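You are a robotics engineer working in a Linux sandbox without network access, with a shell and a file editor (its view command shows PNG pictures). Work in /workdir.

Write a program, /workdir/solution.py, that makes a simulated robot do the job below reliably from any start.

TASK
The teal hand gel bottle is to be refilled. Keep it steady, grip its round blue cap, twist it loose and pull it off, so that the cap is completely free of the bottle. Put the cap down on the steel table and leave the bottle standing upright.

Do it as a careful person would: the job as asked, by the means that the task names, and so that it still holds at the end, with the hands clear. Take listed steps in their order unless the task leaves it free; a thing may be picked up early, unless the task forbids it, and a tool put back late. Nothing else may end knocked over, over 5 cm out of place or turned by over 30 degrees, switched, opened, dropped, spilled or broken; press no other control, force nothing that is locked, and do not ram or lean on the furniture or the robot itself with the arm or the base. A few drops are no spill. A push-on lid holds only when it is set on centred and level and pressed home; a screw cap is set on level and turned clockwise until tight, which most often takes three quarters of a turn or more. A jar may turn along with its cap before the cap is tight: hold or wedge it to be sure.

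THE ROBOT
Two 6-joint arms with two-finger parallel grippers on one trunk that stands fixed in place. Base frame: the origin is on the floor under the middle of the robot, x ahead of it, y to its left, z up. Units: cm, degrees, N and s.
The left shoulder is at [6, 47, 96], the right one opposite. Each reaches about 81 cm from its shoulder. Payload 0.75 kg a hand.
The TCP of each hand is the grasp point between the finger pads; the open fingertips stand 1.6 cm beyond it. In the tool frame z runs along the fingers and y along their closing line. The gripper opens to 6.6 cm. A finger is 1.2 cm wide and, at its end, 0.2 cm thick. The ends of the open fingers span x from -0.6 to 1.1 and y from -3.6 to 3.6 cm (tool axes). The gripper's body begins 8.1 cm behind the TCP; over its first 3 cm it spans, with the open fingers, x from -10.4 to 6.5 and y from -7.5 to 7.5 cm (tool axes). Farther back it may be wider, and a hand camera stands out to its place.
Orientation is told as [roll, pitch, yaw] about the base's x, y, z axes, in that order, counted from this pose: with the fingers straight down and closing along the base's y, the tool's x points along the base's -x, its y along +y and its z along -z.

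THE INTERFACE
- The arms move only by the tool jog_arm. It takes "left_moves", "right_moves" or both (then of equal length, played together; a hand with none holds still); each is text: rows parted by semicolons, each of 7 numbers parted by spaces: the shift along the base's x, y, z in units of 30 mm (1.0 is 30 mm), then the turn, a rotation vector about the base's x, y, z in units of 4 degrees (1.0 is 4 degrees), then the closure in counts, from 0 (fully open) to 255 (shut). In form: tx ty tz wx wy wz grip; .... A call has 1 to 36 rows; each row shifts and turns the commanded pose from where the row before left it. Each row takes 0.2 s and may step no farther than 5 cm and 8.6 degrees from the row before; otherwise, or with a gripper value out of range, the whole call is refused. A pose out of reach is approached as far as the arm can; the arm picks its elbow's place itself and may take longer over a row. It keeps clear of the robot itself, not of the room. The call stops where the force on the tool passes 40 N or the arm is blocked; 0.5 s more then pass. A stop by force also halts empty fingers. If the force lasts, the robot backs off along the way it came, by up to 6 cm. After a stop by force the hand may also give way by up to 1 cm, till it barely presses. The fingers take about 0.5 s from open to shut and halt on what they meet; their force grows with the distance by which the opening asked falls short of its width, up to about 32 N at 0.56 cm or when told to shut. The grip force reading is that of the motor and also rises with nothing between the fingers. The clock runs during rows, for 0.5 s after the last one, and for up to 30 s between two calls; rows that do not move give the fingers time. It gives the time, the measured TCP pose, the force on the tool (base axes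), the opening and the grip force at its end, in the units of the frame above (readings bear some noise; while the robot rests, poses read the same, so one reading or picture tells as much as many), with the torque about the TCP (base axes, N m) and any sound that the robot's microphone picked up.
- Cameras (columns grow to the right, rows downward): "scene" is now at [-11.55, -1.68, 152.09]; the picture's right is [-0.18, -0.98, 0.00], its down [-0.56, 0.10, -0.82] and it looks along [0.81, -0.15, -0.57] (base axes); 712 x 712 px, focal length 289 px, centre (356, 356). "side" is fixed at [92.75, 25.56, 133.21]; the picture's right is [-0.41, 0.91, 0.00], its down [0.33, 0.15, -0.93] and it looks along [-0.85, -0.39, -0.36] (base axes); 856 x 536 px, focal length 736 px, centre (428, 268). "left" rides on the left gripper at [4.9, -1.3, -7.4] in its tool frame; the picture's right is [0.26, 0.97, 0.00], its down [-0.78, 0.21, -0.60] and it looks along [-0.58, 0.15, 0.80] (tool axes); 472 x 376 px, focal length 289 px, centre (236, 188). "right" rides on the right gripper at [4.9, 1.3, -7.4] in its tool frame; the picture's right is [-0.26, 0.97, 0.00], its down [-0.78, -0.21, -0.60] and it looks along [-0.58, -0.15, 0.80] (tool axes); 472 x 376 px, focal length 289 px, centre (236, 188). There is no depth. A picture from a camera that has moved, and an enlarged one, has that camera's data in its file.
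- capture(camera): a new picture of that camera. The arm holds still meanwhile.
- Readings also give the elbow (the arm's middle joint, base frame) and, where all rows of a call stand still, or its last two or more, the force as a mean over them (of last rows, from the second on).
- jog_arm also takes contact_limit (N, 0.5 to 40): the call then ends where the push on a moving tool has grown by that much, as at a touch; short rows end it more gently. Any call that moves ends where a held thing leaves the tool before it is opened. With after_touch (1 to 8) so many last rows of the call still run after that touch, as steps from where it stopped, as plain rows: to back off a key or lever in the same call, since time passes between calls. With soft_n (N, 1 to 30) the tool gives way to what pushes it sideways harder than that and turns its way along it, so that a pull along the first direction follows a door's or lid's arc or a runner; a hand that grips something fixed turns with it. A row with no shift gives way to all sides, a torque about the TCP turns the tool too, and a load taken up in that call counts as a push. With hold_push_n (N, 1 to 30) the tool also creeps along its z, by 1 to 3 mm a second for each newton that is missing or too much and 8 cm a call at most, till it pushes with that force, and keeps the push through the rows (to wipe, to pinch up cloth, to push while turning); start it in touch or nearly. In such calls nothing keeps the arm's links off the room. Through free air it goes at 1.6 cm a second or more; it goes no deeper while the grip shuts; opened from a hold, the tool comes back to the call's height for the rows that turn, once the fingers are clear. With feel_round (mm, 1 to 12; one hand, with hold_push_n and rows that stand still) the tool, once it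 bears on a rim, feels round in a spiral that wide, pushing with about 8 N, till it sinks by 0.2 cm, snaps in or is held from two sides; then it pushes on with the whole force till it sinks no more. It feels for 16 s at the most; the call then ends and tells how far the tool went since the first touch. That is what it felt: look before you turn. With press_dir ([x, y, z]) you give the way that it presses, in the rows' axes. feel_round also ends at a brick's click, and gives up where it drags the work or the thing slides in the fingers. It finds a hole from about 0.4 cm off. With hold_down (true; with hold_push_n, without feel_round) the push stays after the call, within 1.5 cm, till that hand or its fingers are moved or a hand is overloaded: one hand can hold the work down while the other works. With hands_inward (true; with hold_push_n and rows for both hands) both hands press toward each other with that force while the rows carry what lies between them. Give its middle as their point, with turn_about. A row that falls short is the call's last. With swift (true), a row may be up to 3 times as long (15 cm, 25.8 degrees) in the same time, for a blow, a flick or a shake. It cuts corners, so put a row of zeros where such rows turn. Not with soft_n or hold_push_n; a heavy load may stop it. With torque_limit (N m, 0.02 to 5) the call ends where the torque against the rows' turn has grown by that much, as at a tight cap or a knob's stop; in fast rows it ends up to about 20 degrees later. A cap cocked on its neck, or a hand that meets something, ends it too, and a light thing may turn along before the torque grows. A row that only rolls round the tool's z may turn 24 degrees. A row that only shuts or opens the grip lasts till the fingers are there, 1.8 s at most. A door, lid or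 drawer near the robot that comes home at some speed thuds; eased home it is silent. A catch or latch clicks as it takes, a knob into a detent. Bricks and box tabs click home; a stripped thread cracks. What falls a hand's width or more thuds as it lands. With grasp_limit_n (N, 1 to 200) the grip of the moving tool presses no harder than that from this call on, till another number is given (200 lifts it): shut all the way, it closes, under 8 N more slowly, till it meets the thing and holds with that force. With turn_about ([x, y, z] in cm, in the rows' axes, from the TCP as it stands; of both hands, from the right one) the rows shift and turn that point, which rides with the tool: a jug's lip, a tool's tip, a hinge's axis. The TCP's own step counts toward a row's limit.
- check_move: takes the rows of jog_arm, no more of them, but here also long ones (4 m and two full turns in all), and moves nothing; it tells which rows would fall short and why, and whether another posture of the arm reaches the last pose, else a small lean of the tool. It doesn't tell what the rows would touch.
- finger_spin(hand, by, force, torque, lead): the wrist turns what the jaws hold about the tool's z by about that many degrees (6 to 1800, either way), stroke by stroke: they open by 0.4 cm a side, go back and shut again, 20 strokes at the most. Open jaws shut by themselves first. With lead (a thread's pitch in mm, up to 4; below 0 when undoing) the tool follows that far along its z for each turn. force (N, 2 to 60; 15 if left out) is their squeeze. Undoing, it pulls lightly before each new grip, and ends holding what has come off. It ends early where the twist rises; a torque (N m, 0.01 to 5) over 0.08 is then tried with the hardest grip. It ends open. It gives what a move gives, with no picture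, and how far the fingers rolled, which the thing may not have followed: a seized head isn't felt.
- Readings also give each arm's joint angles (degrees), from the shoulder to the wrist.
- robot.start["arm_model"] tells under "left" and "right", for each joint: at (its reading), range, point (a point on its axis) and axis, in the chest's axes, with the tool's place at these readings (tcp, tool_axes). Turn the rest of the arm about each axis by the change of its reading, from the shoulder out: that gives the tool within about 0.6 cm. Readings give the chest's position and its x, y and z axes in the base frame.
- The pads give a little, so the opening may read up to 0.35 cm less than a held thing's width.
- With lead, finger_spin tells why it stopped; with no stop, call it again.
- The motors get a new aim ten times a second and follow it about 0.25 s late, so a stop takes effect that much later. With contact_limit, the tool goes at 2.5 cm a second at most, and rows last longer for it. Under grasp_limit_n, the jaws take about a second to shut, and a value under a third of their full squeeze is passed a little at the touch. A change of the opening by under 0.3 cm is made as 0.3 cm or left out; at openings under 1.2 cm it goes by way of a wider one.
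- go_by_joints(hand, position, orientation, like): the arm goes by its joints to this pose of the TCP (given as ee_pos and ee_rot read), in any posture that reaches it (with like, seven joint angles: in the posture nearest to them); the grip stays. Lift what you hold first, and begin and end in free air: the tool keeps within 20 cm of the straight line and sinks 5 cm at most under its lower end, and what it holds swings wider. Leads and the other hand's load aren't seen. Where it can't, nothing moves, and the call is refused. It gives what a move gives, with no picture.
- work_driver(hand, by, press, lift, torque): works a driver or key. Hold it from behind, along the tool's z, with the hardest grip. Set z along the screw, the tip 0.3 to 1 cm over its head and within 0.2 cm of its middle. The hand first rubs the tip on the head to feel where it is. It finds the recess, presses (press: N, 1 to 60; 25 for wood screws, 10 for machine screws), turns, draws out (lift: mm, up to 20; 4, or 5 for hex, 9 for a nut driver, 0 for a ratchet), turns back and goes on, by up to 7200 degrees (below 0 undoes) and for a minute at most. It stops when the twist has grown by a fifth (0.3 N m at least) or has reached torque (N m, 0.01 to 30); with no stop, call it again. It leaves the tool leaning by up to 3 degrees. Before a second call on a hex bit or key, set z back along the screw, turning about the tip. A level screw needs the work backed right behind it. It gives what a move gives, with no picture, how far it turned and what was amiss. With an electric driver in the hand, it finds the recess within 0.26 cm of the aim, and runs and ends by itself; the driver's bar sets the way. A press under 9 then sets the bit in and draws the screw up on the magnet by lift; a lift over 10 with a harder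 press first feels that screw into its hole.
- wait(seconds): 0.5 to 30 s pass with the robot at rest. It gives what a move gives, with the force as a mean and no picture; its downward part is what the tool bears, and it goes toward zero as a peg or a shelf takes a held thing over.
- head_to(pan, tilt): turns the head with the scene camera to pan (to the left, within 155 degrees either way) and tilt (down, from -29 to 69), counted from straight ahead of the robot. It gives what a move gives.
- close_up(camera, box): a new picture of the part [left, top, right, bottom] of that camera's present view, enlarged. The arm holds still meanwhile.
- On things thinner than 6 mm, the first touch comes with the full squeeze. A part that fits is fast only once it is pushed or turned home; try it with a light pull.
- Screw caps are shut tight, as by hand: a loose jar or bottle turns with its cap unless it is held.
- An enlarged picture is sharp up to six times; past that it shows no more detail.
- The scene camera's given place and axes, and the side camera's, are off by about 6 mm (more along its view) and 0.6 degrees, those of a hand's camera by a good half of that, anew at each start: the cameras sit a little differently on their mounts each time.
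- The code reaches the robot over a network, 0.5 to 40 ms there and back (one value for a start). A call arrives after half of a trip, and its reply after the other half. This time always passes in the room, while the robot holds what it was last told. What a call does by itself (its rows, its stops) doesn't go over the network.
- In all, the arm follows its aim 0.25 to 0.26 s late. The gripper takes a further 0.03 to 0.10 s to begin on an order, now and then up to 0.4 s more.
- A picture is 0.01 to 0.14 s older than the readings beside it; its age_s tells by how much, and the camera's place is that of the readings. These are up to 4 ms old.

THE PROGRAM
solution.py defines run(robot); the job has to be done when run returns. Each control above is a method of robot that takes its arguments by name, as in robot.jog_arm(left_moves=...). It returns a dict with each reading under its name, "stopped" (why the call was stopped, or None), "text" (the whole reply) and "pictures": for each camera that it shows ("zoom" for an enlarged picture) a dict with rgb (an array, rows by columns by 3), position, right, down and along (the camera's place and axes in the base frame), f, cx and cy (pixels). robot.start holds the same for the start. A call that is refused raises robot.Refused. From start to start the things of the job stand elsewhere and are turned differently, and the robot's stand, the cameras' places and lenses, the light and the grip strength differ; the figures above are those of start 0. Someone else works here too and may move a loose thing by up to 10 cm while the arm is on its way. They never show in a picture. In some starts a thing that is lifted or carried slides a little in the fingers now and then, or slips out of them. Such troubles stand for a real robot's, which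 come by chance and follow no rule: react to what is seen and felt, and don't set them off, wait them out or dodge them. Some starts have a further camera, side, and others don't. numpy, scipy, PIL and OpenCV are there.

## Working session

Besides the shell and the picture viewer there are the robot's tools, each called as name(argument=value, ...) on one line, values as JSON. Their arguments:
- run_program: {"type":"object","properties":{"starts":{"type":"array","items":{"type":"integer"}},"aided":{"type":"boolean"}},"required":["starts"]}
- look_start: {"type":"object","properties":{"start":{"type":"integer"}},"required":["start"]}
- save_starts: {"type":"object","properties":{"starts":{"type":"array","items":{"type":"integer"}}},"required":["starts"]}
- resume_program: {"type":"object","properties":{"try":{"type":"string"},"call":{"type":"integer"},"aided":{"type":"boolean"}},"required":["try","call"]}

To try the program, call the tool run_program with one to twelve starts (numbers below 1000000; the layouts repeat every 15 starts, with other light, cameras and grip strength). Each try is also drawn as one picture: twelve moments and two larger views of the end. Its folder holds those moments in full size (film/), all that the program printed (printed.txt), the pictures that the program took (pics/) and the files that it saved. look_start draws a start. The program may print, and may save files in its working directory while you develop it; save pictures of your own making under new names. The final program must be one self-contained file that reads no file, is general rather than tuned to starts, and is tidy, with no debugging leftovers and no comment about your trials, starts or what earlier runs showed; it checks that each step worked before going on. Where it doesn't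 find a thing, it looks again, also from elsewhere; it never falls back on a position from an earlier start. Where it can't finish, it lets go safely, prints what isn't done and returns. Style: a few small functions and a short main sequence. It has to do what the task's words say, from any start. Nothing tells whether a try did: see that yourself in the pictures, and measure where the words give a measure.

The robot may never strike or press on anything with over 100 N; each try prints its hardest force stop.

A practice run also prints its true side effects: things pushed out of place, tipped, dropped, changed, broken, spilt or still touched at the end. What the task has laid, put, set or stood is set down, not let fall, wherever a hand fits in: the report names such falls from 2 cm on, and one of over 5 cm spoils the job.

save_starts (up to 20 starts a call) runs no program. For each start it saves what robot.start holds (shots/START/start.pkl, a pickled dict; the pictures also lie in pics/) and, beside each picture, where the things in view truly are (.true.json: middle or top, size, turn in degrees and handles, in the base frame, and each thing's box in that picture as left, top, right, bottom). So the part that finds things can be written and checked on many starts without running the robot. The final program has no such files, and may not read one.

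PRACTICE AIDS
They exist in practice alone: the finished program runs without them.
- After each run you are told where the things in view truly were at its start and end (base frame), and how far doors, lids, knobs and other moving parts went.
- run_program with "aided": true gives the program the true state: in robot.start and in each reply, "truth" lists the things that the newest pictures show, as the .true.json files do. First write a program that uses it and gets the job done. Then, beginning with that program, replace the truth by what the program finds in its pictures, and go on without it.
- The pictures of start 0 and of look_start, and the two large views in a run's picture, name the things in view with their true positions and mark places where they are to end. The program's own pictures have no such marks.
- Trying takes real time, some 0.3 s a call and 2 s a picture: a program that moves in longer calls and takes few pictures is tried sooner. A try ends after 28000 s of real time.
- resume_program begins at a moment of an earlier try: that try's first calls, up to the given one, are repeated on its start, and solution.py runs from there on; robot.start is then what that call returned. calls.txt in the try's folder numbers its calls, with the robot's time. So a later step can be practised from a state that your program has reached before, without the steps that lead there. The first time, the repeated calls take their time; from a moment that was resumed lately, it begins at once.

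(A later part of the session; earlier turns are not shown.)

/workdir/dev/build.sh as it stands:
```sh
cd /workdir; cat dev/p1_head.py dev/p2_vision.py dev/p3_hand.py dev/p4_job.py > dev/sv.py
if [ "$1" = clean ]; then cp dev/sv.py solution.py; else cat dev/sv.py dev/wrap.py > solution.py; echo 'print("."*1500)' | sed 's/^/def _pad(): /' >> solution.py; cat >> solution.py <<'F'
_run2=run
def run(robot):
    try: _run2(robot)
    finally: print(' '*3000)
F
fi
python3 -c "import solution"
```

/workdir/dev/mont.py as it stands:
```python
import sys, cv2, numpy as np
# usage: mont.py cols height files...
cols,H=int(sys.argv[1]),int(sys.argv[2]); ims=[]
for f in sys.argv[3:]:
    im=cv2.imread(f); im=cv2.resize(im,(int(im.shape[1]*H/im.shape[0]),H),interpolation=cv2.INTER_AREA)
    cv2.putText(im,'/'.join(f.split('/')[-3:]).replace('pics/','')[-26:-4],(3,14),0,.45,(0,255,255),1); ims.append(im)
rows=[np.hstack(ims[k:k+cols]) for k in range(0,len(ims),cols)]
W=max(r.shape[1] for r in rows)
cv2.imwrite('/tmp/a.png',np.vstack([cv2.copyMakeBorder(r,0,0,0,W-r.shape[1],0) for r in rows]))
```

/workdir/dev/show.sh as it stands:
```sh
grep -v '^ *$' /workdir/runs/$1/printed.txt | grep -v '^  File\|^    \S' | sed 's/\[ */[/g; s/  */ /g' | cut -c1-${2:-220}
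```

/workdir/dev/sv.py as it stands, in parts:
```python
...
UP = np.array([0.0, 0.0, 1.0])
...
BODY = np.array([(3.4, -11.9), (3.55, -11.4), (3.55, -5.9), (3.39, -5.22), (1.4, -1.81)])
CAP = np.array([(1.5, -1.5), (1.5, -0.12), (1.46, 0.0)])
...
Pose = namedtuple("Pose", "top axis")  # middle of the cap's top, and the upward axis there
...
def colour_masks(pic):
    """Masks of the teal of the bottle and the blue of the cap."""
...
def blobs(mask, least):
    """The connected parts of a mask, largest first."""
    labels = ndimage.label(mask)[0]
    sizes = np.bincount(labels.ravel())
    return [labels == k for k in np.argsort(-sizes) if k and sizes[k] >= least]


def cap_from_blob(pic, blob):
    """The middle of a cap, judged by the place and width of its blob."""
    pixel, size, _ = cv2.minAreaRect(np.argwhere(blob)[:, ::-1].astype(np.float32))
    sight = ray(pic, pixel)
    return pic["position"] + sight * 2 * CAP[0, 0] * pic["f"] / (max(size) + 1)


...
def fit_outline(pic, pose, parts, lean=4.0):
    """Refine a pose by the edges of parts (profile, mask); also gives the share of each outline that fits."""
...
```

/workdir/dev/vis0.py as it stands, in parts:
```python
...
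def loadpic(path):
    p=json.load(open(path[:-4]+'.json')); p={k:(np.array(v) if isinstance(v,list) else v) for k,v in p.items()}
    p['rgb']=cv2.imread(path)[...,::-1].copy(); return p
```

```bash
cd /workdir && bash dev/show.sh 012_start0 | sed 's/ o:z/ o/; s/| lid/|/; s/han //' | tail -n +3; bash dev/show.sh 012_start12 | head -32 | tail -n +3
```

```text
 see (array([50.9 , -5.39, 102.03]), array([-0., 0.]))
 see (array([49.49, -5.36, 102.85]), array([-1.48, 0.78]))
PLAN right -21.999999999999993 -34.0 50.0 50.89029940706074
6 9s swing_to L [43.84 11.86 109.66] r[-72 84 1] q[111 -72 -47 57] F[0 -1 6] w6.60 o115.59 w6.60 [50.4, -4.3, 95.8] -51 0 | [50.4, -4.3, 101.1] -51 0
7 11s move_to L [44.73 10.13 101.98] r[-72 84 1] q[113 -61 -51 41] F[3 -2 7] w6.60 o115.58 w6.60 [50.4, -4.3, 95.8] -51 0 | [50.4, -4.3, 101.1] -51 0
 cam [-0.06 -0.12 0.14] 0.88
 see (array([48.55, -4.76, 103.26]), array([-0.05, 3.46]))
9 12s move_to L [46.36 1.2 101.51] r[-72 83 1] q[97 -58 -41 44] F[-14 12 2] w6.60 o115.57 w6.60 [50.4, -4.3, 95.8] -51 0 | [50.4, -4.3, 101.1] -51 0
10 13s move_to L [46.78 0.9 102.14] r[-72 83 1] q[96 -59 -40 46] F[-14 12 0] w6.60 o115.57 w6.60 [50.4, -4.3, 95.8] -51 0 | [50.4, -4.3, 101.1] -51 0
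 cam [-0.04 -0.08 0.14] 0.84
 see (array([48.81, -4.8 , 102.99]), array([-1.54, 4.76]))
12 15s move_to L [48.82 -4.85 101.56] r[-72 88 0] q[81 -54 -38 46] F[-15 15 2] w6.60 o115.56 w6.60 [50.4, -4.3, 95.8] -51 0 | [50.4, -4.3, 101.1] -51 0
 cam [-0.02 -0.1 0.12] 0.79
 see (array([49.09, -4.61, 102.77]), array([0.59, 1.63]))
14 16s move_to L [48.99 -4.92 100.79] r[-72 87 0] q[81 -54 -39 45] F[-11 10 4] w6.60 o115.56 w6.60 [50.4, -4.3, 95.8] -51 0 | [50.4, -4.3, 101.1] -51 0
15 17s sink L [49.08 -4.96 100.17] r[-72 88 0] q[81 -53 -40 44] F[-8 4 5] w6.60 o115.56 w6.60 [50.4, -4.3, 95.8] -51 0 | [50.4, -4.3, 101.1] -51 0
16 18s sink L [49.13 -4.99 99.81] r[-72 88 1] q[81 -52 -40 42] F[3 -3 5] w6.60 o115.56 w6.60 [50.4, -4.3, 95.8] -51 0 | [50.4, -4.3, 101.1] -51 0
17 19s sink L [49.15 -4.96 99.01] r[-72 88 1] q[81 -51 -41 41] F[4 -3 7] w6.60 o115.56 w6.60 [50.4, -4.3, 95.8] -51 0 | [50.4, -4.3, 101.1] -51 0
18 20s sink L [49.18 -4.98 98.24] r[-72 88 1] q[81 -50 -41 40] F[1 -2 6] w6.60 o115.56 w6.60 [50.4, -4.3, 95.8] -51 0 | [50.4, -4.3, 101.1] -51 0
19 21s sink L [49.15 -4.96 98.09] r[-72 89 1] q[81 -49 -42 39] F[3 -4 8] w6.60 o115.55 w6.60 [50.4, -4.3, 95.8] -51 0 | [50.4, -4.3, 101.1] -51 0
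20 22s L [49.22 -4.94 98.02] r[-72 91 1] q[81 -46 -45 36] F[-5 4 15] w6.60 o115.55 w6.60 [50.4, -4.3, 95.8] -51 0 | [50.4, -4.3, 101.1] -51 0
21 23s grip L [49.22 -4.94 98.01] r[-72 91 1] q[81 -46 -45 36] F[-11 9 15] w6.42 o115.55 w6.60 [50.4, -4.3, 95.8] -51 0 | [50.4, -4.3, 101.1] -51 0
22 24s L [49.26 -4.99 98. ] r[-72 93 1] q[81 -45 -47 34] F[-17 16 24] w6.40 o115.55 w6.60 [50.5, -4.4, 95.8] -51 1 | [50.5, -4.4, 101.2] -51 1
23 27s swing_to R [37.51 -7.62 110.98] r[9 58 -2] q[89 -57 61 77] F[-6 -14 -5] w6.60 o98.01 w6.39 [50.5, -4.4, 95.8] -51 1 | [50.5, -4.5, 101.2] -51 1
24 28s move_to R [41.47 -6.26 105.73] r[10 59 -1] q[90 -61 53 83] F[0 3 7] w6.60 o98.01 w6.39 [50.5, -4.4, 95.8] -51 1 | [50.5, -4.5, 101.2] -51 1
 cam [0. -0.12 0.58] 0.74
 see (array([50.27, -4.79, 101.2 ]), array([-1.26, -1.04]))
26 30s move_to R [50.18 -5.06 101.97] r[9 58 -2] q[77 -60 46 77] F[-11 -15 -2] w6.60 o98.01 w6.39 [50.5, -4.4, 95.8] -51 1 | [50.5, -4.5, 101.2] -51 1
27 30s move_to R [50.39 -4.63 102.72] r[10 58 -1] q[75 -58 46 75] F[-12 -17 -4] w6.60 o98.01 w6.39 [50.5, -4.4, 95.8] -51 1 | [50.5, -4.5, 101.2] -51 1
 cam [0.06 -0.12 0.6 ] 0.69
 see (array([50.43, -4.88, 101.64]), array([0.18, -2.24]))
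29 32s move_to R [50.62 -4.7 102.12] r[10 59 -1] q[76 -60 46 77] F[1 4 7] w6.60 o98.01 w6.39 [50.5, -4.4, 95.8] -51 1 | [50.5, -4.5, 101.2] -51 1
30 32s move_to R [50.55 -4.82 101.44] r[10 59 -1] q[77 -60 45 78] F[1 5 6] w6.60 o98.01 w6.39 [50.5, -4.4, 95.8] -51 1 | [50.5, -4.5, 101.2] -51 1
 cam [-0.02 -0.06 0.56] 0.7
 see (array([50.56, -4.93, 101.37]), array([13.7 , -0.82]))
32 34s grip R [50.51 -4.82 101.28] r[10 59 -1] q[77 -61 45 79] F[-2 1 4] w2.73 o98.01 w6.38 [50.5, -4.4, 95.8] -51 1 | [50.5, -4.5, 101.2] -51 1
33 36s R [50.93 -4.98 102.08] r[52 60 -2] q[89 39 14 -45] F[0 3 4] w2.67 o98.07 w6.33 [50.4, -4.5, 95.8] -50 1 | [50.4, -4.5, 101.2] -12 1
34 38s R [50.76 -4.72 102.38] r[93 60 -2] q[64 61 62 -87] F[-12 -2 2] w2.67 o98.04 w6.33 [50.4, -4.6, 95.8] -50 1 | [50.4, -4.6, 101.3] 30 1
36 39s grip R [50.75 -4.73 102.42] r[94 60 -2] q[64 61 63 -87] F[-11 -6 -3] w6.57 o98.02 w6.33 [50.4, -4.5, 95.8] -50 0 | [50.4, -4.5, 101.2] 30 0
37 40s R [50.74 -4.84 103.27] r[94 60 -1] q[62 60 64 -84] F[-10 -5 -8] w6.57 o98.02 w6.33 [50.4, -4.5, 95.8] -50 0 | [50.4, -4.5, 101.2] 30 0
38 43s R [50.65 -5.16 104.8 ] r[10 60 -4] q[74 -59 48 72] F[-11 -17 -4] w6.57 o98.02 w6.33 [50.4, -4.5, 95.8] -50 0 | [50.4, -4.5, 101.2] 30 0
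39 43s move_to R [50.53 -4.68 103.72] r[9 59 2] q[75 -58 46 77] F[3 7 5] w6.57 o98.02 w6.33 [50.4, -4.5, 95.8] -50 0 | [50.4, -4.5, 101.2] 30 0
40 44s move_to R [50.52 -4.84 103.02] r[9 59 2] q[76 -58 45 79] F[3 7 5] w6.57 o98.02 w6.33 [50.4, -4.5, 95.8] -50 0 | [50.4, -4.5, 101.2] 30 0
 cam [0. -0.12 0.54] 0.66
 see (array([49.75, -4.96, 101.46]), array([-10.8 , -2.47]))
42 45s move_to R [50.13 -5.26 101.2 ] r[9 69 1] q[86 -83 43 102] F[4 6 4] w6.57 o98.02 w6.33 [50.4, -4.5, 95.8] -50 0 | [50.4, -4.5, 101.2] 30 0
43 46s move_to R [49.76 -4.89 101.17] r[10 69 0] q[86 -83 43 102] F[-3 -7 0] w6.57 o98.02 w6.33 [50.4, -4.5, 95.8] -50 0 | [50.4, -4.5, 101.2] 30 0
 cam [0.04 -0.1 0.54] 0.81
 see (array([49.87, -5.04, 101.53]), array([-7.71, -0.16]))
45 47s grip R [49.93 -5.12 101.19] r[9 69 1] q[86 -83 43 102] F[1 1 4] w2.81 o98.03 w6.33 [50.5, -4.5, 95.8] -50 0 | [50.5, -4.5, 101.2] 32 0
46 49s R [50.6 -5.42 101.36] r[42 70 1] q[98 -173 7 174] F[6 0 2] w2.79 o98.02 w6.33 [50.9, -4.2, 95.8] -49 0 | [50.9, -4.2, 101.3] 65 0
47 50s R [50.59 -5.43 101.36] r[42 70 1] q[98 -173 7 174] F[6 0 2] w2.79 o98.01 w6.33 [50.9, -4.2, 95.8] -49 0 | [50.9, -4.2, 101.3] 65 0
48 51s grip R [50.6 -5.46 101.33] r[42 69 1] q[98 -173 7 174] F[0 0 -1] w6.58 o98.02 w6.33 [50.9, -4.2, 95.8] -49 0 | [50.9, -4.2, 101.3] 65 0
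49 52s R [49.87 -4.84 102.39] r[43 67 1] q[96 -163 1 164] F[-2 2 -8] w6.58 o98.02 w6.33 [50.9, -4.2, 95.8] -49 0 | [50.9, -4.2, 101.3] 65 0
50 53s R [49.85 -4.84 102.42] r[43 67 1] q[96 -160 1 162] F[-2 2 -8] w6.58 o98.02 w6.33 [50.9, -4.2, 95.8] -49 0 | [50.9, -4.2, 101.3] 65 0
51 55s move_to R [49.37 -5.11 105.36] r[10 72 0] q[85 -82 45 98] F[-9 -16 -2] w6.58 o98.02 w6.33 [50.9, -4.2, 95.8] -49 0 | [50.9, -4.2, 101.3] 65 0
52 56s move_to R [49.61 -4.93 103.69] r[9 72 1] q[86 -85 45 102] F[2 2 7] w6.58 o98.02 w6.33 [50.9, -4.2, 95.8] -49 0 | [50.9, -4.2, 101.3] 65 0
53 57s move_to R [49.57 -5.01 102.98] r[9 72 0] q[86 -86 45 104] F[1 3 6] w6.58 o98.02 w6.33 [50.9, -4.2, 95.8] -49 0 | [50.9, -4.2, 101.3] 65 0
 cam [0.02 -0.1 0.54] 0.86
 see (array([49.53, -4.78, 100.98]), array([14.42, 0.12]))
55 58s move_to R [49.33 -4.75 100.29] r[10 44 2] q[70 -36 51 59] F[-14 -18 -4] w6.58 o98.02 w6.33 [50.9, -4.2, 95.8] -49 0 | [50.9, -4.2, 101.3] 65 0
56 59s move_to R [49.56 -4.74 100.72] r[10 43 2] q[68 -34 52 57] F[-14 -17 -5] w6.58 o98.02 w6.33 [50.9, -4.2, 95.8] -49 0 | [50.9, -4.2, 101.3] 65 0
 cam [0.02 -0.14 0.56] 0.64
 see (array([50.08, -4.45, 101.65]), array([-9.3 , -2.74]))
58 61s grip R [49.44 -4.58 101.26] r[10 43 2] q[68 -34 53 57] F[-11 -13 1] w2.81 o98.02 w6.34 [50.9, -4.2, 95.8] -49 0 | [50.9, -4.2, 101.3] 66 0
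59 63s R [50.25 -5.42 101.89] r[51 44 2] q[76 14 39 -18] F[-16 -17 2] w2.77 o98.01 w6.33 [50.9, -4.2, 95.8] -49 0 | [50.9, -4.2, 101.3] 108 0
60 64s R [51.17 -5.63 102.16] r[92 45 1] q[50 40 72 -67] F[-9 -7 1] w2.77 o98.03 w6.33 [50.9, -4.2, 95.8] -49 0 | [50.9, -4.2, 101.4] 148 0
61 66s R [51. -5.73 102.22] r[93 43 2] q[46 40 75 -65] F[-20 -15 -11] w2.79 o98.03 w6.33 [50.7, -4.3, 95.8] -50 0 | [50.7, -4.3, 101.4] 149 0
62 67s R [50.99 -5.74 102.31] r[93 42 4] q[42 38 79 -62] F[26 14 12] w2.79 o98.08 w6.34 [50.7, -4.4, 95.8] -50 0 | [50.7, -4.4, 101.4] 149 0 STOP stopped in row 4 (right hand): the force on the tool passed its 
64 70s R [51.01 -5.78 102.16] r[92 44 2] q[50 41 73 -67] F[16 5 26] w2.79 o98.07 w6.34 [50.7, -4.4, 95.8] -49 0 | [50.7, -4.4, 101.4] 149 0 stops so far: 1, the hardest at 40 N
65 71s grip R [50.99 -5.8 102.16] r[92 44 2] q[50 41 73 -67] F[15 9 6] w6.58 o98.09 w6.33 [50.7, -4.4, 95.8] -49 0 | [50.7, -4.4, 101.4] 149 0 stops so far: 1, the hardest at 40 N
66 72s R [50.97 -5.86 101.63] r[92 44 2] q[50 41 72 -67] F[-13 -8 -7] w6.58 o98.09 w6.33 [50.7, -4.4, 95.8] -49 0 | [50.7, -4.4, 101.4] 149 0 stops so far: 1, the hardest at 40 N
67 75s R [50.73 -5.91 102.93] r[8 45 0] q[65 -35 56 55] F[-13 -19 -6] w6.58 o98.09 w6.33 [50.7, -4.4, 95.8] -49 0 | [50.7, -4.4, 101.4] 149 0 stops so far: 1, the hardest at 40 N
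68 76s move_to R [50.1 -4.74 102.47] r[8 45 0] q[63 -36 57 57] F[-14 -20 -5] w6.58 o98.09 w6.33 [50.7, -4.4, 95.8] -49 0 | [50.7, -4.4, 101.4] 149 0 stops so far: 1, the hardest at 40 N
 cam [0. -0.12 0.56] 0.77
 see (array([49.69, -4.48, 101.79]), array([-6.61, -0.82]))
70 77s move_to R [50.07 -4.29 99.65] r[9 63 -2] q[81 -72 44 90] F[12 18 -2] w6.58 o98.09 w6.33 [50.7, -4.4, 95.8] -49 0 | [50.7, -4.4, 101.4] 149 0 stops so far: 1, the hardest at 40 N
71 78s move_to R [49.68 -4.51 101.17] r[10 63 -2] q[81 -70 44 88] F[1 -2 -8] w6.58 o98.09 w6.33 [50.7, -4.4, 95.8] -49 0 | [50.7, -4.4, 101.4] 149 0 stops so far: 1, the hardest at 40 N
72 79s move_to R [49.77 -4.33 101.74] r[10 63 -2] q[80 -69 45 86] F[-1 -2 -9] w6.58 o98.09 w6.33 [50.7, -4.4, 95.8] -49 0 | [50.7, -4.4, 101.4] 149 0 stops so far: 1, the hardest at 40 N
 cam [0.02 -0.08 0.56] 0.81
 see (array([50.05, -4.82, 101.13]), array([13.22, -1.49]))
74 81s grip R [49.97 -4.67 101.87] r[10 63 -2] q[80 -69 45 86] F[1 -3 -2] w2.86 o98.17 w6.31 [50.8, -4.3, 95.8] -49 1 | [50.8, -4.2, 101.4] 149 1 stops so far: 1, the hardest at 40 N
75 83s R [50.58 -5.05 102.75] r[44 63 -1] q[92 -2 6 1] F[15 10 2] w2.86 o98.20 w6.31 [51.0, -4.2, 95.9] -49 1 | [50.9, -4.1, 101.5] -176 1 stops so far: 1, the hardest at 40 N
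76 83s R [50.66 -5.14 102.77] r[45 63 -1] q[92 11 6 -13] F[9 5 1] w2.86 o98.20 w6.31 [50.9, -4.2, 95.8] -49 1 | [50.9, -4.1, 101.5] -174 1 stops so far: 1, the hardest at 40 N
77 85s R [50.57 -5.25 102.8 ] r[45 62 -1] q[91 12 9 -13] F[1 -4 -10] w2.86 o98.24 w6.28 [50.8, -4.3, 95.8] -49 1 | [50.8, -4.2, 101.5] -174 1 stops so far: 1, the hardest at 40 N
78 86s R [50.51 -5.18 103.31] r[45 60 0] q[89 8 13 -9] F[-2 -7 -21] w2.86 o98.74 w6.27 [50.7, -4.4, 96.3] -49 2 | [50.8, -4.2, 101.9] -174 2 stops so far: 1, the hardest at 40 N
80 88s R [50.68 -5.15 103.11] r[45 63 -1] q[92 16 6 -17] F[16 8 3] w2.86 o98.62 w6.25 [51.0, -4.2, 96.2] -49 1 | [50.9, -4.1, 101.8] -174 1 stops so far: 1, the hardest at 40 N
81 90s grip R [49.94 -4.36 103.08] r[45 63 0] q[92 14 6 -14] F[11 6 0] w6.55 o98.68 w6.06 [50.9, -4.3, 96.0] -50 5 | [51.3, -4.0, 101.6] -175 5 stops so far: 1, the hardest at 40 N
82 91s R [49.97 -4.36 105.62] r[45 62 0] q[88 7 12 -7] F[0 -2 -9] w6.55 o98.67 w6.06 [50.9, -4.3, 96.0] -50 5 | [51.3, -4.0, 101.6] -175 5 stops so far: 1, the hardest at 40 N
83 94s R [49.81 -4.36 107.68] r[-24 65 -2] q[16 -65 93 71] F[-6 -14 -3] w6.55 o98.69 w6.15 [50.9, -4.3, 96.0] -50 5 | [51.3, -4.1, 101.6] -175 5 stops so far: 1, the hardest at 40 N
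84 95s move_to R [49.51 -4.21 101.91] r[9 64 0] q[80 -70 45 89] F[12 19 -2] w6.55 o98.66 w6.17 [50.9, -4.3, 96.0] -50 4 | [51.3, -4.1, 101.6] -175 4 stops so far: 1, the hardest at 40 N
85 96s move_to R [49.43 -4.44 102.68] r[10 63 -1] q[80 -68 45 86] F[0 -2 -8] w6.55 o98.66 w6.17 [50.9, -4.3, 96.0] -50 4 | [51.3, -4.1, 101.6] -175 4 stops so far: 1, the hardest at 40 N
86 97s move_to R [49.6 -4.55 103.32] r[10 63 -1] q[80 -67 45 84] F[0 -2 -9] w6.55 o98.66 w6.17 [50.9, -4.3, 96.0] -50 4 | [51.3, -4.1, 101.6] -175 4 stops so far: 1, the hardest at 40 N
 cam [0.1 -0.12 0.52] 0.84
 see (array([50.75, -4.49, 101.6 ]), array([-16.07, 1.24]))
88 98s move_to R [50.95 -4.68 104.57] r[10 75 -1] q[84 -89 45 103] F[2 2 5] w6.55 o98.66 w6.17 [50.9, -4.3, 96.0] -50 4 | [51.3, -4.1, 101.6] -175 4 stops so far: 1, the hardest at 40 N
89 100s move_to R [51.01 -4.63 101.47] r[10 76 -2] q[86 -94 46 110] F[3 3 5] w6.55 o98.66 w6.17 [50.9, -4.3, 96.0] -50 4 | [51.3, -4.1, 101.6] -175 4 stops so far: 1, the hardest at 40 N
 cam [0.02 -0.14 0.66] 0.52
 see (array([51.27, -4.78, 101.84]), array([3.36, -0.17]))
91 101s grip R [51.04 -4.72 101.46] r[9 76 -2] q[86 -94 46 110] F[3 2 6] w2.75 o98.67 w6.17 [50.9, -4.3, 96.0] -50 5 | [51.3, -4.1, 101.6] -174 5 stops so far: 1, the hardest at 40 N
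92 103s R [51.53 -4.85 101.71] r[42 77 -1] q[98 -174 17 174] F[8 7 4] w2.75 o98.72 w6.04 [51.1, -4.2, 96.0] -50 6 | [51.5, -3.7, 101.7] -141 6 stops so far: 1, the hardest at 40 N
93 103s R [51.52 -4.86 101.71] r[42 77 -1] q[98 -174 17 174] F[9 8 5] w2.75 o98.72 w6.04 [51.1, -4.2, 96.0] -50 6 | [51.5, -3.7, 101.6] -141 6 stops so far: 1, the hardest at 40 N
94 105s R [51.34 -4.92 101.72] r[42 74 -1] q[98 -174 14 174] F[2 -2 -6] w2.73 o98.70 w6.03 [51.0, -4.3, 96.0] -50 5 | [51.3, -3.9, 101.6] -141 5 stops so far: 1, the hardest at 40 N
95 106s R [51.3 -4.86 101.75] r[42 72 -1] q[97 -171 10 171] F[1 -1 -13] w2.73 o98.73 w6.03 [51.0, -4.3, 96.0] -50 6 | [51.3, -3.9, 101.6] -142 6 stops so far: 1, the hardest at 40 N
97 108s R [51.29 -4.97 101.7 ] r[42 76 -1] q[99 -175 16 174] F[3 2 8] w2.71 o98.71 w6.03 [51.0, -4.3, 96.0] -50 5 | [51.2, -3.9, 101.6] -142 5 stops so far: 1, the hardest at 40 N
98 110s grip R [51.29 -4.99 101.7 ] r[42 76 -1] q[99 -175 16 174] F[-1 -1 -1] w6.60 o98.74 w6.15 [51.0, -4.3, 96.0] -50 5 | [51.3, -3.9, 101.6] -142 5 stops so far: 1, the hardest at 40 N
99 111s R [51.14 -4.69 102.48] r[43 73 -2] q[97 -172 10 170] F[0 -1 -9] w6.60 o98.74 w6.15 [51.0, -4.3, 96.0] -50 5 | [51.3, -3.9, 101.6] -142 5 stops so far: 1, the hardest at 40 N
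100 113s R [50.43 -4.25 106.42] r[-28 77 0] q[16 -77 93 79] F[-11 -14 5] w6.60 o98.86 w6.01 [52.8, -2.7, 96.1] -48 10 | [53.5, -2.0, 101.7] -139 10 stops so far: 1, the hardest at 40 N
101 115s move_to R [50.73 -4.22 100.68] r[9 73 -6] q[83 -88 48 100] F[11 22 1] w6.60 o98.66 w6.13 [50.6, -4.6, 95.9] -50 3 | [50.9, -4.4, 101.6] -142 3 stops so far: 1, the hardest at 40 N
102 116s move_to R [50.58 -4.7 101.69] r[9 72 -8] q[83 -85 47 95] F[3 5 -7] w6.60 o98.70 w6.13 [50.6, -4.6, 96.0] -50 4 | [51.0, -4.4, 101.6] -142 4 stops so far: 1, the hardest at 40 N
103 117s move_to R [50.6 -4.67 103.31] r[9 73 -4] q[83 -86 47 99] F[5 9 -5] w6.60 o98.75 w6.13 [50.7, -4.6, 96.0] -50 4 | [51.0, -4.3, 101.6] -142 4 stops so far: 1, the hardest at 40 N
 cam [0. -0.08 0.56] 0.87
 see (array([154.8 , -26.11, 89.5 ]), array([12.99, 12.91]))
Traceback (most recent call last):
<run_path>.Retry: the bottle is not where it was seen
 see (array([56.81, -12.21, 101.04]), array([-0., -0.]))
 see (array([55.37, -12.13, 101.86]), array([-0. , -0.62]))
PLAN right 0.0 -3.0 49.99999999999999 57.64859478920101
6 8s swing_to L [43.96 1.7 108.9 ] r[-50 82 0] q[102 0 -16 0] F[1 2 6] w6.60 o:z115.50 w6.60 han [55.2, -12.6, 95.8] -55 0 | lid [55.2, -12.6, 101.1] -55 0
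7 10s move_to L [45. 0.32 101.32] r[-50 82 0] q[104 0 -27 -1] F[2 -2 5] w6.60 o:z115.50 w6.60 han [55.2, -12.6, 95.8] -55 0 | lid [55.2, -12.6, 101.1] -55 0
 cam [0.56 0.06 -0.56] 0.8
 see (array([54.04, -13.86, 101.61]), array([-2.12, -2.73]))
9 11s move_to L [49.88 -9.04 100.39] r[-50 81 1] q[73 10 -14 -10] F[-11 15 1] w6.60 o:z115.49 w6.60 han [55.2, -12.6, 95.8] -55 0 | lid [55.2, -12.6, 101.1] -55 0
 cam [0.56 0.06 -0.6 ] 0.77
 see (array([54.5 , -13.8 , 102.02]), array([-1.58, -3.77]))
11 14s move_to L [53.92 -13.22 100.55] r[-50 81 1] q[46 45 -2 -45] F[-14 4 9] w6.60 o:z115.51 w6.60 han [55.2, -12.6, 95.8] -55 0 | lid [55.2, -12.6, 101.1] -55 0
12 14s move_to L [54.02 -13.36 100.6 ] r[-50 82 1] q[46 48 -2 -49] F[-13 3 9] w6.60 o:z115.52 w6.60 han [55.2, -12.6, 95.8] -55 0 | lid [55.2, -12.6, 101.1] -55 0
13 15s move_to L [54.06 -13.51 100.65] r[-51 82 1] q[45 51 -2 -51] F[-12 4 10] w6.60 o:z115.52 w6.60 han [55.2, -12.6, 95.8] -55 0 | lid [55.2, -12.6, 101.1] -55 0
 cam [0.58 0.06 -0.56] 0.64
 see (array([54.54, -13.37, 102.06]), array([-2.4, -3. ]))
15 16s move_to L [54.6 -13.37 100.05] r[-50 81 1] q[44 53 -1 -53] F[-12 4 12] w6.60 o:z115.52 w6.60 han [55.2, -12.6, 95.8] -55 0 | lid [55.2, -12.6, 101.1] -55 0
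16 17s sink L [54.65 -13.48 99.21] r[-51 81 0] q[43 51 -1 -51] F[-10 3 12] w6.60 o:z115.52 w6.60 han [55.2, -12.6, 95.8] -55 0 | lid [55.2, -12.6, 101.1] -55 0
17 18s sink L [54.72 -13.46 98.5 ] r[-50 81 0] q[44 29 -2 -30] F[6 0 1] w6.60 o:z115.52 w6.60 han [55.2, -12.6, 95.8] -55 0 | lid [55.2, -12.6, 101.1] -55 0
18 19s sink L [54.72 -13.22 97.52] r[-50 81 1] q[45 14 -4 -14] F[10 -6 2] w6.60 o:z115.53 w6.60 han [55.1, -12.6, 95.8] -55 0 | lid [55.1, -12.6, 101.1] -55 0
19 20s sink L [54.7 -13.22 97.51] r[-51 82 0] q[46 9 -5 -10] F[4 -6 4] w6.60 o:z115.53 w6.60 han [55.1, -12.6, 95.8] -55 0 | lid [55.1, -12.6, 101.1] -55 0
20 21s L [54.68 -13.25 97.43] r[-50 84 0] q[47 7 -8 -8] F[-2 2 10] w6.60 o:z115.53 w6.60 han [55.1, -12.6, 95.8] -55 0 | lid [55.1, -12.6, 101.1] -55 0
21 22s grip L [54.73 -13.19 97.52] r[-50 84 0] q[47 9 -9 -8] F[-2 3 10] w6.33 o:z115.54 w6.60 han [55.2, -12.5, 95.8] -54 0 | lid [55.2, -12.5, 101.1] -54 0
22 24s L [54.88 -13.33 97.51] r[-50 86 -1] q[46 5 -10 -4] F[-15 15 18] w6.30 o:z115.54 w6.60 han [55.3, -12.7, 95.8] -55 0 | lid [55.4, -12.6, 101.1] -55 0
23 26s swing_to R [45.34 -18.77 110.96] r[32 58 1] q[107 -11 24 14] F[-1 0 6] w6.60 o:z97.51 w6.30 han [55.3, -12.7, 95.8] -55 0 | lid [55.4, -12.6, 101.1] -55 0
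24 28s move_to R [48.47 -16.17 104.15] r[32 58 0] q[108 -21 12 24] F[-1 0 6] w6.60 o:z97.51 w6.30 han [55.4, -12.7, 95.8] -55 0 | lid [55.4, -12.7, 101.1] -55 0
 cam [0.1 0.04 -0.1 ] 0.73
 see (array([55.82, -14.18, 101.03]), array([0. , -1.88]))
26 29s move_to R [55.74 -14.33 101.99] r[32 57 1] q[93 -4 13 5] F[-14 -7 -1] w6.60 o:z97.51 w6.30 han [55.4, -12.7, 95.8] -55 0 | lid [55.4, -12.7, 101.1] -55 0
27 30s move_to R [56.02 -14.21 102.57] r[32 57 1] q[91 -3 14 4] F[-14 -8 -3] w6.60 o:z97.51 w6.30 han [55.4, -12.7, 95.8] -55 0 | lid [55.4, -12.7, 101.1] -55 0
 cam [0.04 0.04 -0.1 ] 0.69
```

```bash
cd /workdir && bash dev/show.sh 012_start12 | sed 's/ o:z/ o/; s/| lid/|/; s/han //' | tail -n +33 | grep -v cam | cut -c1-150 | awk 'NR<=22 || NR>50'; cat dev/vis0.py | head -20; cat > dev/t4.py <<'E'
import sys,glob; sys.path.insert(0,'dev')
from sv import *; from vis0 import loadpic
np.set_printoptions(precision=2,suppress=True)
for f in sorted(glob.glob('runs/012_start*/pics/*_right.png')):
    if '000_' in f: continue
    p=loadpic(f); teal,blue=colour_masks(p); b=blobs(blue,25)
    g=Pose(cap_from_blob(p,b[0])+0.7*UP,UP)
    a,sa=fit_outline(p,g,[(BODY,teal),(CAP,blue)],0.01); c,sc=fit_outline(p,g,[(CAP,blue)],0.01)
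    print(f[9:],g.top,a.top,sa,c.top,sc)
E
bash dev/build.sh; python3 dev/t4.py; python3 dev/mont.py 4 260 $(ls runs/012_start0/pics/*_right.png | sed -n '2,5p') $(ls runs/012_start12/pics/*_right.png | sed -n '2,5p')
```

```text
 see (array([55.81, -13.88, 101.19]), array([-10.98, -8.19]))
29 31s move_to R [56.06 -13.88 102.23] r[33 64 1] q[96 -17 2 19] F[1 4 4] w6.60 o97.51 w6.30 [55.4, -12.7, 95.8] -55 0 | [55.4, -12.7, 101.1] -55 0
30 32s move_to R [56.09 -13.81 102.31] r[33 65 1] q[97 -18 2 20] F[-1 3 5] w6.60 o97.51 w6.30 [55.4, -12.7, 95.8] -55 0 | [55.4, -12.7, 101.1] -55 0
31 32s move_to R [56.09 -13.81 102.28] r[33 65 1] q[97 -18 1 20] F[0 3 5] w6.60 o97.51 w6.30 [55.4, -12.7, 95.8] -55 0 | [55.4, -12.7, 101.1] -55 0
32 33s move_to R [56.1 -13.85 102.22] r[33 65 1] q[97 -18 1 20] F[-1 3 4] w6.60 o97.51 w6.30 [55.4, -12.7, 95.8] -55 0 | [55.4, -12.7, 101.1] -55 0
33 34s move_to R [56.09 -13.86 102.19] r[33 65 1] q[97 -18 1 20] F[-1 2 5] w6.60 o97.51 w6.30 [55.4, -12.7, 95.8] -55 0 | [55.4, -12.7, 101.1] -55 0
34 34s move_to R [56.09 -13.87 102.17] r[33 65 1] q[97 -18 1 20] F[-1 0 5] w6.60 o97.51 w6.30 [55.4, -12.7, 95.8] -55 0 | [55.4, -12.7, 101.1] -55 0
35 36s move_to R [55.99 -13.92 101.68] r[32 72 1] q[102 6 -12 -4] F[2 0 8] w6.60 o97.51 w6.30 [55.4, -12.7, 95.8] -55 0 | [55.4, -12.7, 101.1] -55 0
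36 36s move_to R [55.83 -13.59 101.65] r[32 73 2] q[102 7 -14 -4] F[0 0 11] w6.60 o97.50 w6.30 [55.4, -12.7, 95.8] -55 0 | [55.4, -12.7, 101.1] -55 0
37 37s move_to R [55.79 -13.46 101.66] r[32 74 2] q[103 6 -15 -4] F[-1 2 15] w6.60 o97.52 w6.30 [55.4, -12.7, 95.8] -55 0 | [55.4, -12.7, 101.1] -55 0
38 38s move_to R [55.79 -13.5 101.68] r[32 75 3] q[103 4 -16 0] F[0 6 17] w6.60 o97.53 w6.30 [55.4, -12.7, 95.8] -55 0 | [55.4, -12.7, 101.1] -55 0
 see (array([56.38, -14.13, 101.17]), array([9.11, -0.19]))
40 40s grip R [56.17 -13.99 101.7 ] r[32 75 3] q[103 3 -16 1] F[2 3 15] w2.76 o97.45 w6.36 [55.3, -12.5, 95.8] -52 1 | [55.3, -12.5, 101.2] -52 1
41 41s R [56.41 -14.28 102.59] r[57 76 1] q[96 -75 -36 63] F[-4 2 15] w2.76 o97.49 w6.36 [55.1, -12.7, 95.9] -52 3 | [54.9, -12.8, 101.3] -27 3
42 42s R [56.41 -14. 103.1 ] r[84 76 -1] q[75 -97 -65 74] F[-6 3 17] w2.76 o97.49 w6.36 [55.0, -12.8, 95.9] -53 3 | [54.7, -12.9, 101.3] -1 3
44 43s grip R [56.63 -14.5 101.18] r[84 74 1] q[75 -98 -65 76] F[3 1 13] w6.45 o97.45 w6.39 [54.9, -12.9, 95.9] -53 3 | [54.6, -13.0, 101.3] -1 3
45 44s R [56.37 -14.57 101.33] r[85 72 3] q[73 -102 -66 81] F[-2 0 -4] w6.51 o97.41 w6.36 [55.0, -12.8, 95.8] -52 1 | [54.9, -12.9, 101.3] 0 1
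46 46s R [56.46 -14.31 101.64] r[32 71 1] q[101 3 -9 -2] F[12 7 -2] w6.54 o97.35 w6.33 [55.3, -12.6, 95.8] -52 0 | [55.3, -12.5, 101.2] 0 0
47 47s move_to R [55.66 -13.88 102.18] r[32 70 1] q[101 12 -8 -10] F[15 9 -5] w6.54 o97.36 w6.33 [55.3, -12.6, 95.8] -52 0 | [55.3, -12.6, 101.2] 0 0
48 48s move_to R [55.44 -13.95 102.73] r[32 70 1] q[101 12 -7 -11] F[13 10 -5] w6.54 o97.36 w6.33 [55.3, -12.6, 95.8] -52 0 | [55.3, -12.6, 101.2] 0 0
 see (array([56.12, -13.75, 100.9 ]), array([21.09, 5.68]))
50 49s move_to R [55.3 -14.08 102.19] r[33 66 2] q[100 20 -2 -18] F[-2 3 -6] w6.54 o97.36 w6.33 [55.3, -12.6, 95.8] -52 0 | [55.3, -12.6, 101.2] 0 0
79 78s move_to R [55.29 -13.8 103.16] r[33 65 1] q[98 -25 2 27] F[12 12 -1] w6.60 o97.42 w6.33 [55.0, -12.8, 95.8] -52 1 | [54.9, -12.8, 101.3] 69 1
80 78s move_to R [55.27 -13.82 103.14] r[33 65 1] q[98 -27 2 28] F[12 11 -2] w6.60 o97.42 w6.33 [55.0, -12.8, 95.8] -52 1 | [54.9, -12.8, 101.3] 69 1
81 79s move_to R [55.3 -13.86 103.15] r[33 65 1] q[98 -28 2 30] F[9 9 -2] w6.60 o97.42 w6.33 [55.0, -12.8, 95.8] -52 1 | [54.9, -12.8, 101.3] 69 1
82 80s move_to R [55.3 -13.87 103.16] r[33 65 1] q[98 -28 2 30] F[9 8 -2] w6.60 o97.42 w6.33 [55.0, -12.8, 95.8] -52 1 | [54.9, -12.8, 101.3] 69 1
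83 80s move_to R [55.29 -13.88 103.17] r[33 65 1] q[98 -28 2 30] F[8 8 -2] w6.60 o97.42 w6.33 [55.0, -12.8, 95.8] -52 1 | [54.9, -12.8, 101.3] 69 1
84 81s move_to R [55.29 -13.88 103.18] r[33 65 1] q[98 -28 2 30] F[8 8 -3] w6.60 o97.42 w6.33 [55.0, -12.8, 95.8] -52 1 | [54.9, -12.8, 101.3] 69 1
85 82s move_to R [55.29 -13.89 103.19] r[33 65 1] q[98 -28 2 30] F[8 8 -2] w6.60 o97.42 w6.33 [55.0, -12.8, 95.8] -52 1 | [54.9, -12.8, 101.3] 69 1
86 82s move_to R [55.29 -13.9 103.2 ] r[33 65 1] q[98 -28 2 30] F[9 6 -3] w6.60 o97.42 w6.33 [55.0, -12.8, 95.8] -52 1 | [54.9, -12.8, 101.3] 69 1
87 83s move_to R [55.28 -13.94 103.19] r[33 65 1] q[98 -28 2 30] F[8 6 -3] w6.60 o97.42 w6.33 [55.0, -12.8, 95.8] -52 1 | [54.9, -12.8, 101.3] 69 1
Traceback (most recent call last):
<run_path>.Retry: the right hand did not get where it should
import numpy as np, cv2, pickle, json
from scipy import ndimage
from scipy.optimize import least_squares
np.set_printoptions(precision=2, suppress=True, linewidth=200)
def project(pic,P):
    d=np.asarray(P,float)-pic['position']
    z=d@pic['along']
    return np.stack([pic['cx']+pic['f']*(d@pic['right'])/z,pic['cy']+pic['f']*(d@pic['down'])/z],-1)
def load(i,c):
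    s=pickle.load(open(f'shots/{i}/start.pkl','rb')); t=json.load(open(f'shots/{i}/pics/000_{c}.true.json'))
    b=[th for th in t['things'] if th['name']=='hand gel bottle']
    return s['pictures'][c], (b[0] if b else None)
def loadpic(path):
    p=json.load(open(path[:-4]+'.json')); p={k:(np.array(v) if isinstance(v,list) else v) for k,v in p.items()}
    p['rgb']=cv2.imread(path)[...,::-1].copy(); return p
start0/pics/030_right.png [ 49.18  -4.79 101.49] [ 49.36  -4.71 101.58] [0.22 0.82] [ 49.78  -4.73 101.5 ] [0.86]
start0/pics/033_right.png [ 49.67  -4.8  101.76] [ 49.61  -4.75 101.94] [0.11 0.83] [ 49.89  -4.82 101.95] [0.84]
start0/pics/036_right.png [ 49.67  -4.87 101.85] [ 49.88  -4.87 101.89] [0.18 0.91] [ 49.89  -4.89 101.88] [0.86]
start0/pics/048_right.png [ 49.5   -4.83 101.78] [ 48.8   -4.77 101.85] [0.12 0.28] [ 49.72  -4.84 102.  ] [0.95]
start0/pics/051_right.png [ 49.4   -5.06 101.84] [ 49.84  -5.09 101.74] [0.16 0.72] [ 49.83  -5.09 101.75] [0.73]
start0/pics/063_right.png [ 49.77  -4.75 101.61] [ 47.89  -4.7  101.37] [0.09 0.38] [ 50.19  -4.76 101.63] [0.89]
start0/pics/066_right.png [ 50.01  -4.34 102.18] [ 50.55  -4.26 102.23] [0.21 0.78] [ 50.45  -4.31 102.27] [0.84]
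start0/pics/074_right.png [ 50.35  -6.98 103.67] [ 51.1   -3.81 103.2 ] [0.27 0.45] [ 50.29  -7.38 103.69] [0.4]
start0/pics/081_right.png [ 50.    -4.44 102.17] [ 49.    -4.35 102.32] [0.16 0.28] [ 50.12  -4.42 102.38] [0.89]
start0/pics/085_right.png [ 49.77  -4.75 102.05] [ 50.02  -4.78 102.02] [0.02 0.91] [ 50.    -4.78 102.03] [0.89]
start0/pics/093_right.png [ 50.49  -5.1  103.4 ] [ 49.36  -5.96 103.08] [0.18 0.2 ] [ 50.4   -5.17 103.48] [0.57]
start0/pics/102_right.png [ 50.2   -4.48 102.14] [ 50.51  -4.47 102.3 ] [0.11 0.94] [ 50.47  -4.48 102.32] [0.9]
start0/pics/106_right.png [ 49.88  -4.85 102.14] [ 53.87  -4.62 103.74] [0.05 0.53] [ 53.89  -4.6  103.75] [0.55]
start0/pics/113_right.png [ 51.12  -5.24 102.7 ] [ 50.1   -5.83 101.83] [0.18 0.25] [ 50.04  -5.53 101.88] [0.33]
start0/pics/123_right.png [ 49.78  -4.84 102.08] [ 50.26  -4.84 102.05] [0.08 0.85] [ 50.19  -4.86 102.06] [0.91]
start12/pics/029_right.png [ 55.35 -14.28 101.13] [ 56.04 -13.96 101.03] [0.29 0.42] [ 56.17 -14.06 101.04] [0.83]
start12/pics/032_right.png [ 55.92 -13.79 101.28] [ 54.86 -14.13 101.54] [0.11 0.49] [ 56.15 -13.71 101.46] [0.9]
start12/pics/044_right.png [ 55.82 -14.31 101.45] [ 55.71 -14.18 101.14] [0.12 0.37] [ 56.6  -14.05 101.46] [0.77]
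start12/pics/056_right.png [ 55.94 -13.8  101.38] [ 54.16 -14.31 101.26] [0.09 0.3 ] [ 56.24 -13.69 101.45] [0.87]
start12/pics/066_right.png [ 55.63 -13.42 101.61] [ 55.87 -13.36 101.71] [0.24 0.9 ] [ 55.86 -13.33 101.71] [0.85]
start12/pics/074_right.png [ 54.73 -13.78 101.86] [ 55.08 -13.63 101.85] [0.26 0.61] [ 55.14 -13.5  101.98] [0.6]
start12/pics/077_right.png [ 55.56 -14.1  101.38] [ 55.69 -13.99 101.49] [0.14 0.59] [ 56.   -13.97 101.52] [0.96]
start12/pics/089_right.png [ 55.37 -13.99 101.39] [ 54.42 -14.23 101.54] [0.09 0.28] [ 55.57 -13.93 101.59] [0.8]
```

View /tmp/a.png

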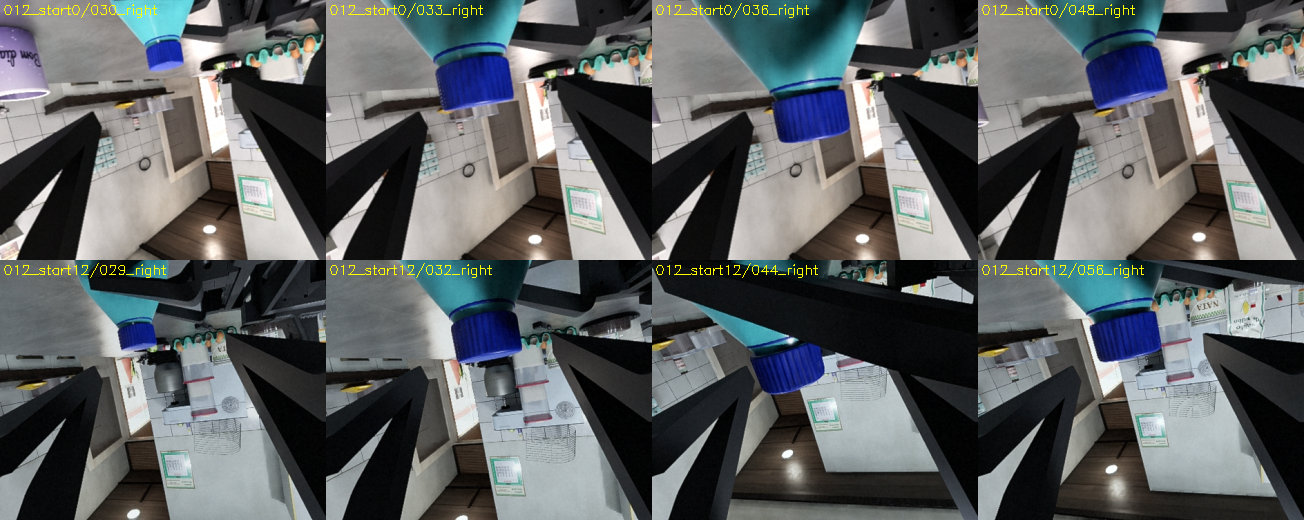

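```bash
cd /workdir && cat > dev/t4.py <<'E'
import sys,glob; sys.path.insert(0,'dev')
from sv import *; from vis0 import loadpic
np.set_printoptions(precision=2,suppress=True)
for f in sorted(glob.glob('runs/01[02]_start*/pics/*_left.png')+glob.glob('runs/008_start*/pics/0[01]*_right.png')):
    if '000_' in f: continue
    p=loadpic(f); teal,blue=colour_masks(p); b=blobs(blue,25)
    g=Pose(cap_from_blob(p,b[0])+0.7*UP,UP)
    a,sa=fit_outline(p,g,[(BODY,teal),(CAP,blue)],0.01); c,sc=fit_outline(p,g,[(CAP,blue)],0.01)
    d,sd=fit_outline(p,g,[(BODY,teal),(CAP,blue)],0.3)
    print(f[5:15],f[-12:-4],g.top,a.top,sa,c.top,sc,d.top,np.degrees(d.axis[:2]),sd)
E
python3 dev/t4.py
```

```text
008_start0 09_right [ 49.03  -6.24 102.85] [ 50.42  -5.03 102.73] [0.49 0.86] [ 50.75  -4.9  102.67] [0.93] [ 50.5   -5.11 102.73] [ 2.01 -0.06] [0.43 0.92]
008_start0 13_right [ 49.94  -6.26 102.57] [ 50.78  -5.66 102.7 ] [0.36 0.7 ] [ 50.77  -5.67 102.67] [0.67] [ 50.82  -5.62 102.71] [0.11 0.31] [0.35 0.69]
008_start0 15_right [ 49.98  -5.8  102.69] [ 50.39  -5.56 102.45] [0.2  0.55] [ 50.42  -5.55 102.49] [0.59] [ 50.41  -5.56 102.52] [-1.22 -0.92] [0.24 0.6 ]
010_start0 009_left [ 50.86  -3.33 102.02] [ 51.03  -3.57 102.07] [0.3  0.67] [ 51.12  -3.81 101.99] [0.7] [ 50.95  -3.5  102.05] [-3.62  5.27] [0.32 0.89]
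010_start0 013_left [ 49.92  -3.15 100.96] [ 50.5   -4.28 101.23] [0.3  0.59] [ 50.42  -4.05 101.1 ] [0.6] [ 50.45  -4.11 101.43] [-3.55  7.78] [0.28 0.63]
010_start0 016_left [ 49.82  -3.37 101.46] [ 50.18  -3.9  101.38] [0.26 0.52] [ 50.13  -3.83 101.2 ] [0.55] [ 50.15  -3.88 101.22] [ 0.84 -1.93] [0.29 0.55]
010_start1 008_left [ 53.91 -12.38 102.06] [ 54.3 -12.6 102. ] [0.24 0.71] [ 55.23 -13.94 101.8 ] [0.9] [ 54.84 -13.56 101.9 ] [-4.39 -0.13] [0.36 0.87]
012_start0 010_left [ 48.    -2.98 102.95] [ 48.63  -4.83 103.22] [0.33 0.66] [ 48.42  -4.08 103.24] [0.78] [ 48.62  -4.61 103.22] [-0.03  3.21] [0.32 0.72]
012_start0 013_left [ 48.45  -3.82 102.76] [ 48.87  -4.68 102.84] [0.31 0.7 ] [ 49.04  -5.09 103.04] [0.6] [ 48.9   -4.68 102.95] [-1.49  4.47] [0.27 0.86]
012_start0 015_left [ 48.75  -3.89 102.71] [ 49.    -4.31 102.53] [0.24 0.61] [ 49.23  -4.54 102.81] [0.54] [ 49.05  -4.33 102.62] [-0.05  1.78] [0.27 0.59]
012_start1 008_left [ 52.95 -12.54 101.83] [ 54.33 -13.85 102.04] [0.31 0.61] [ 54.35 -14.23 102.08] [0.94] [ 54.4  -14.38 102.08] [-2.26 -2.57] [0.32 0.94]
012_start1 011_left [ 54.17 -13.69 102.43] [ 55.66 -14.8  102.84] [0.27 0.52] [ 54.83 -14.22 102.46] [0.66] [ 54.85 -14.32 102.49] [-1.53 -3.82] [0.41 0.71]
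012_start1 015_left [ 54.41 -13.53 102.56] [ 54.67 -13.42 102.24] [0.21 0.13] [ 54.86 -13.8  102.45] [0.61] [ 54.89 -13.9  102.53] [-2.41 -2.98] [0.37 0.61]
```

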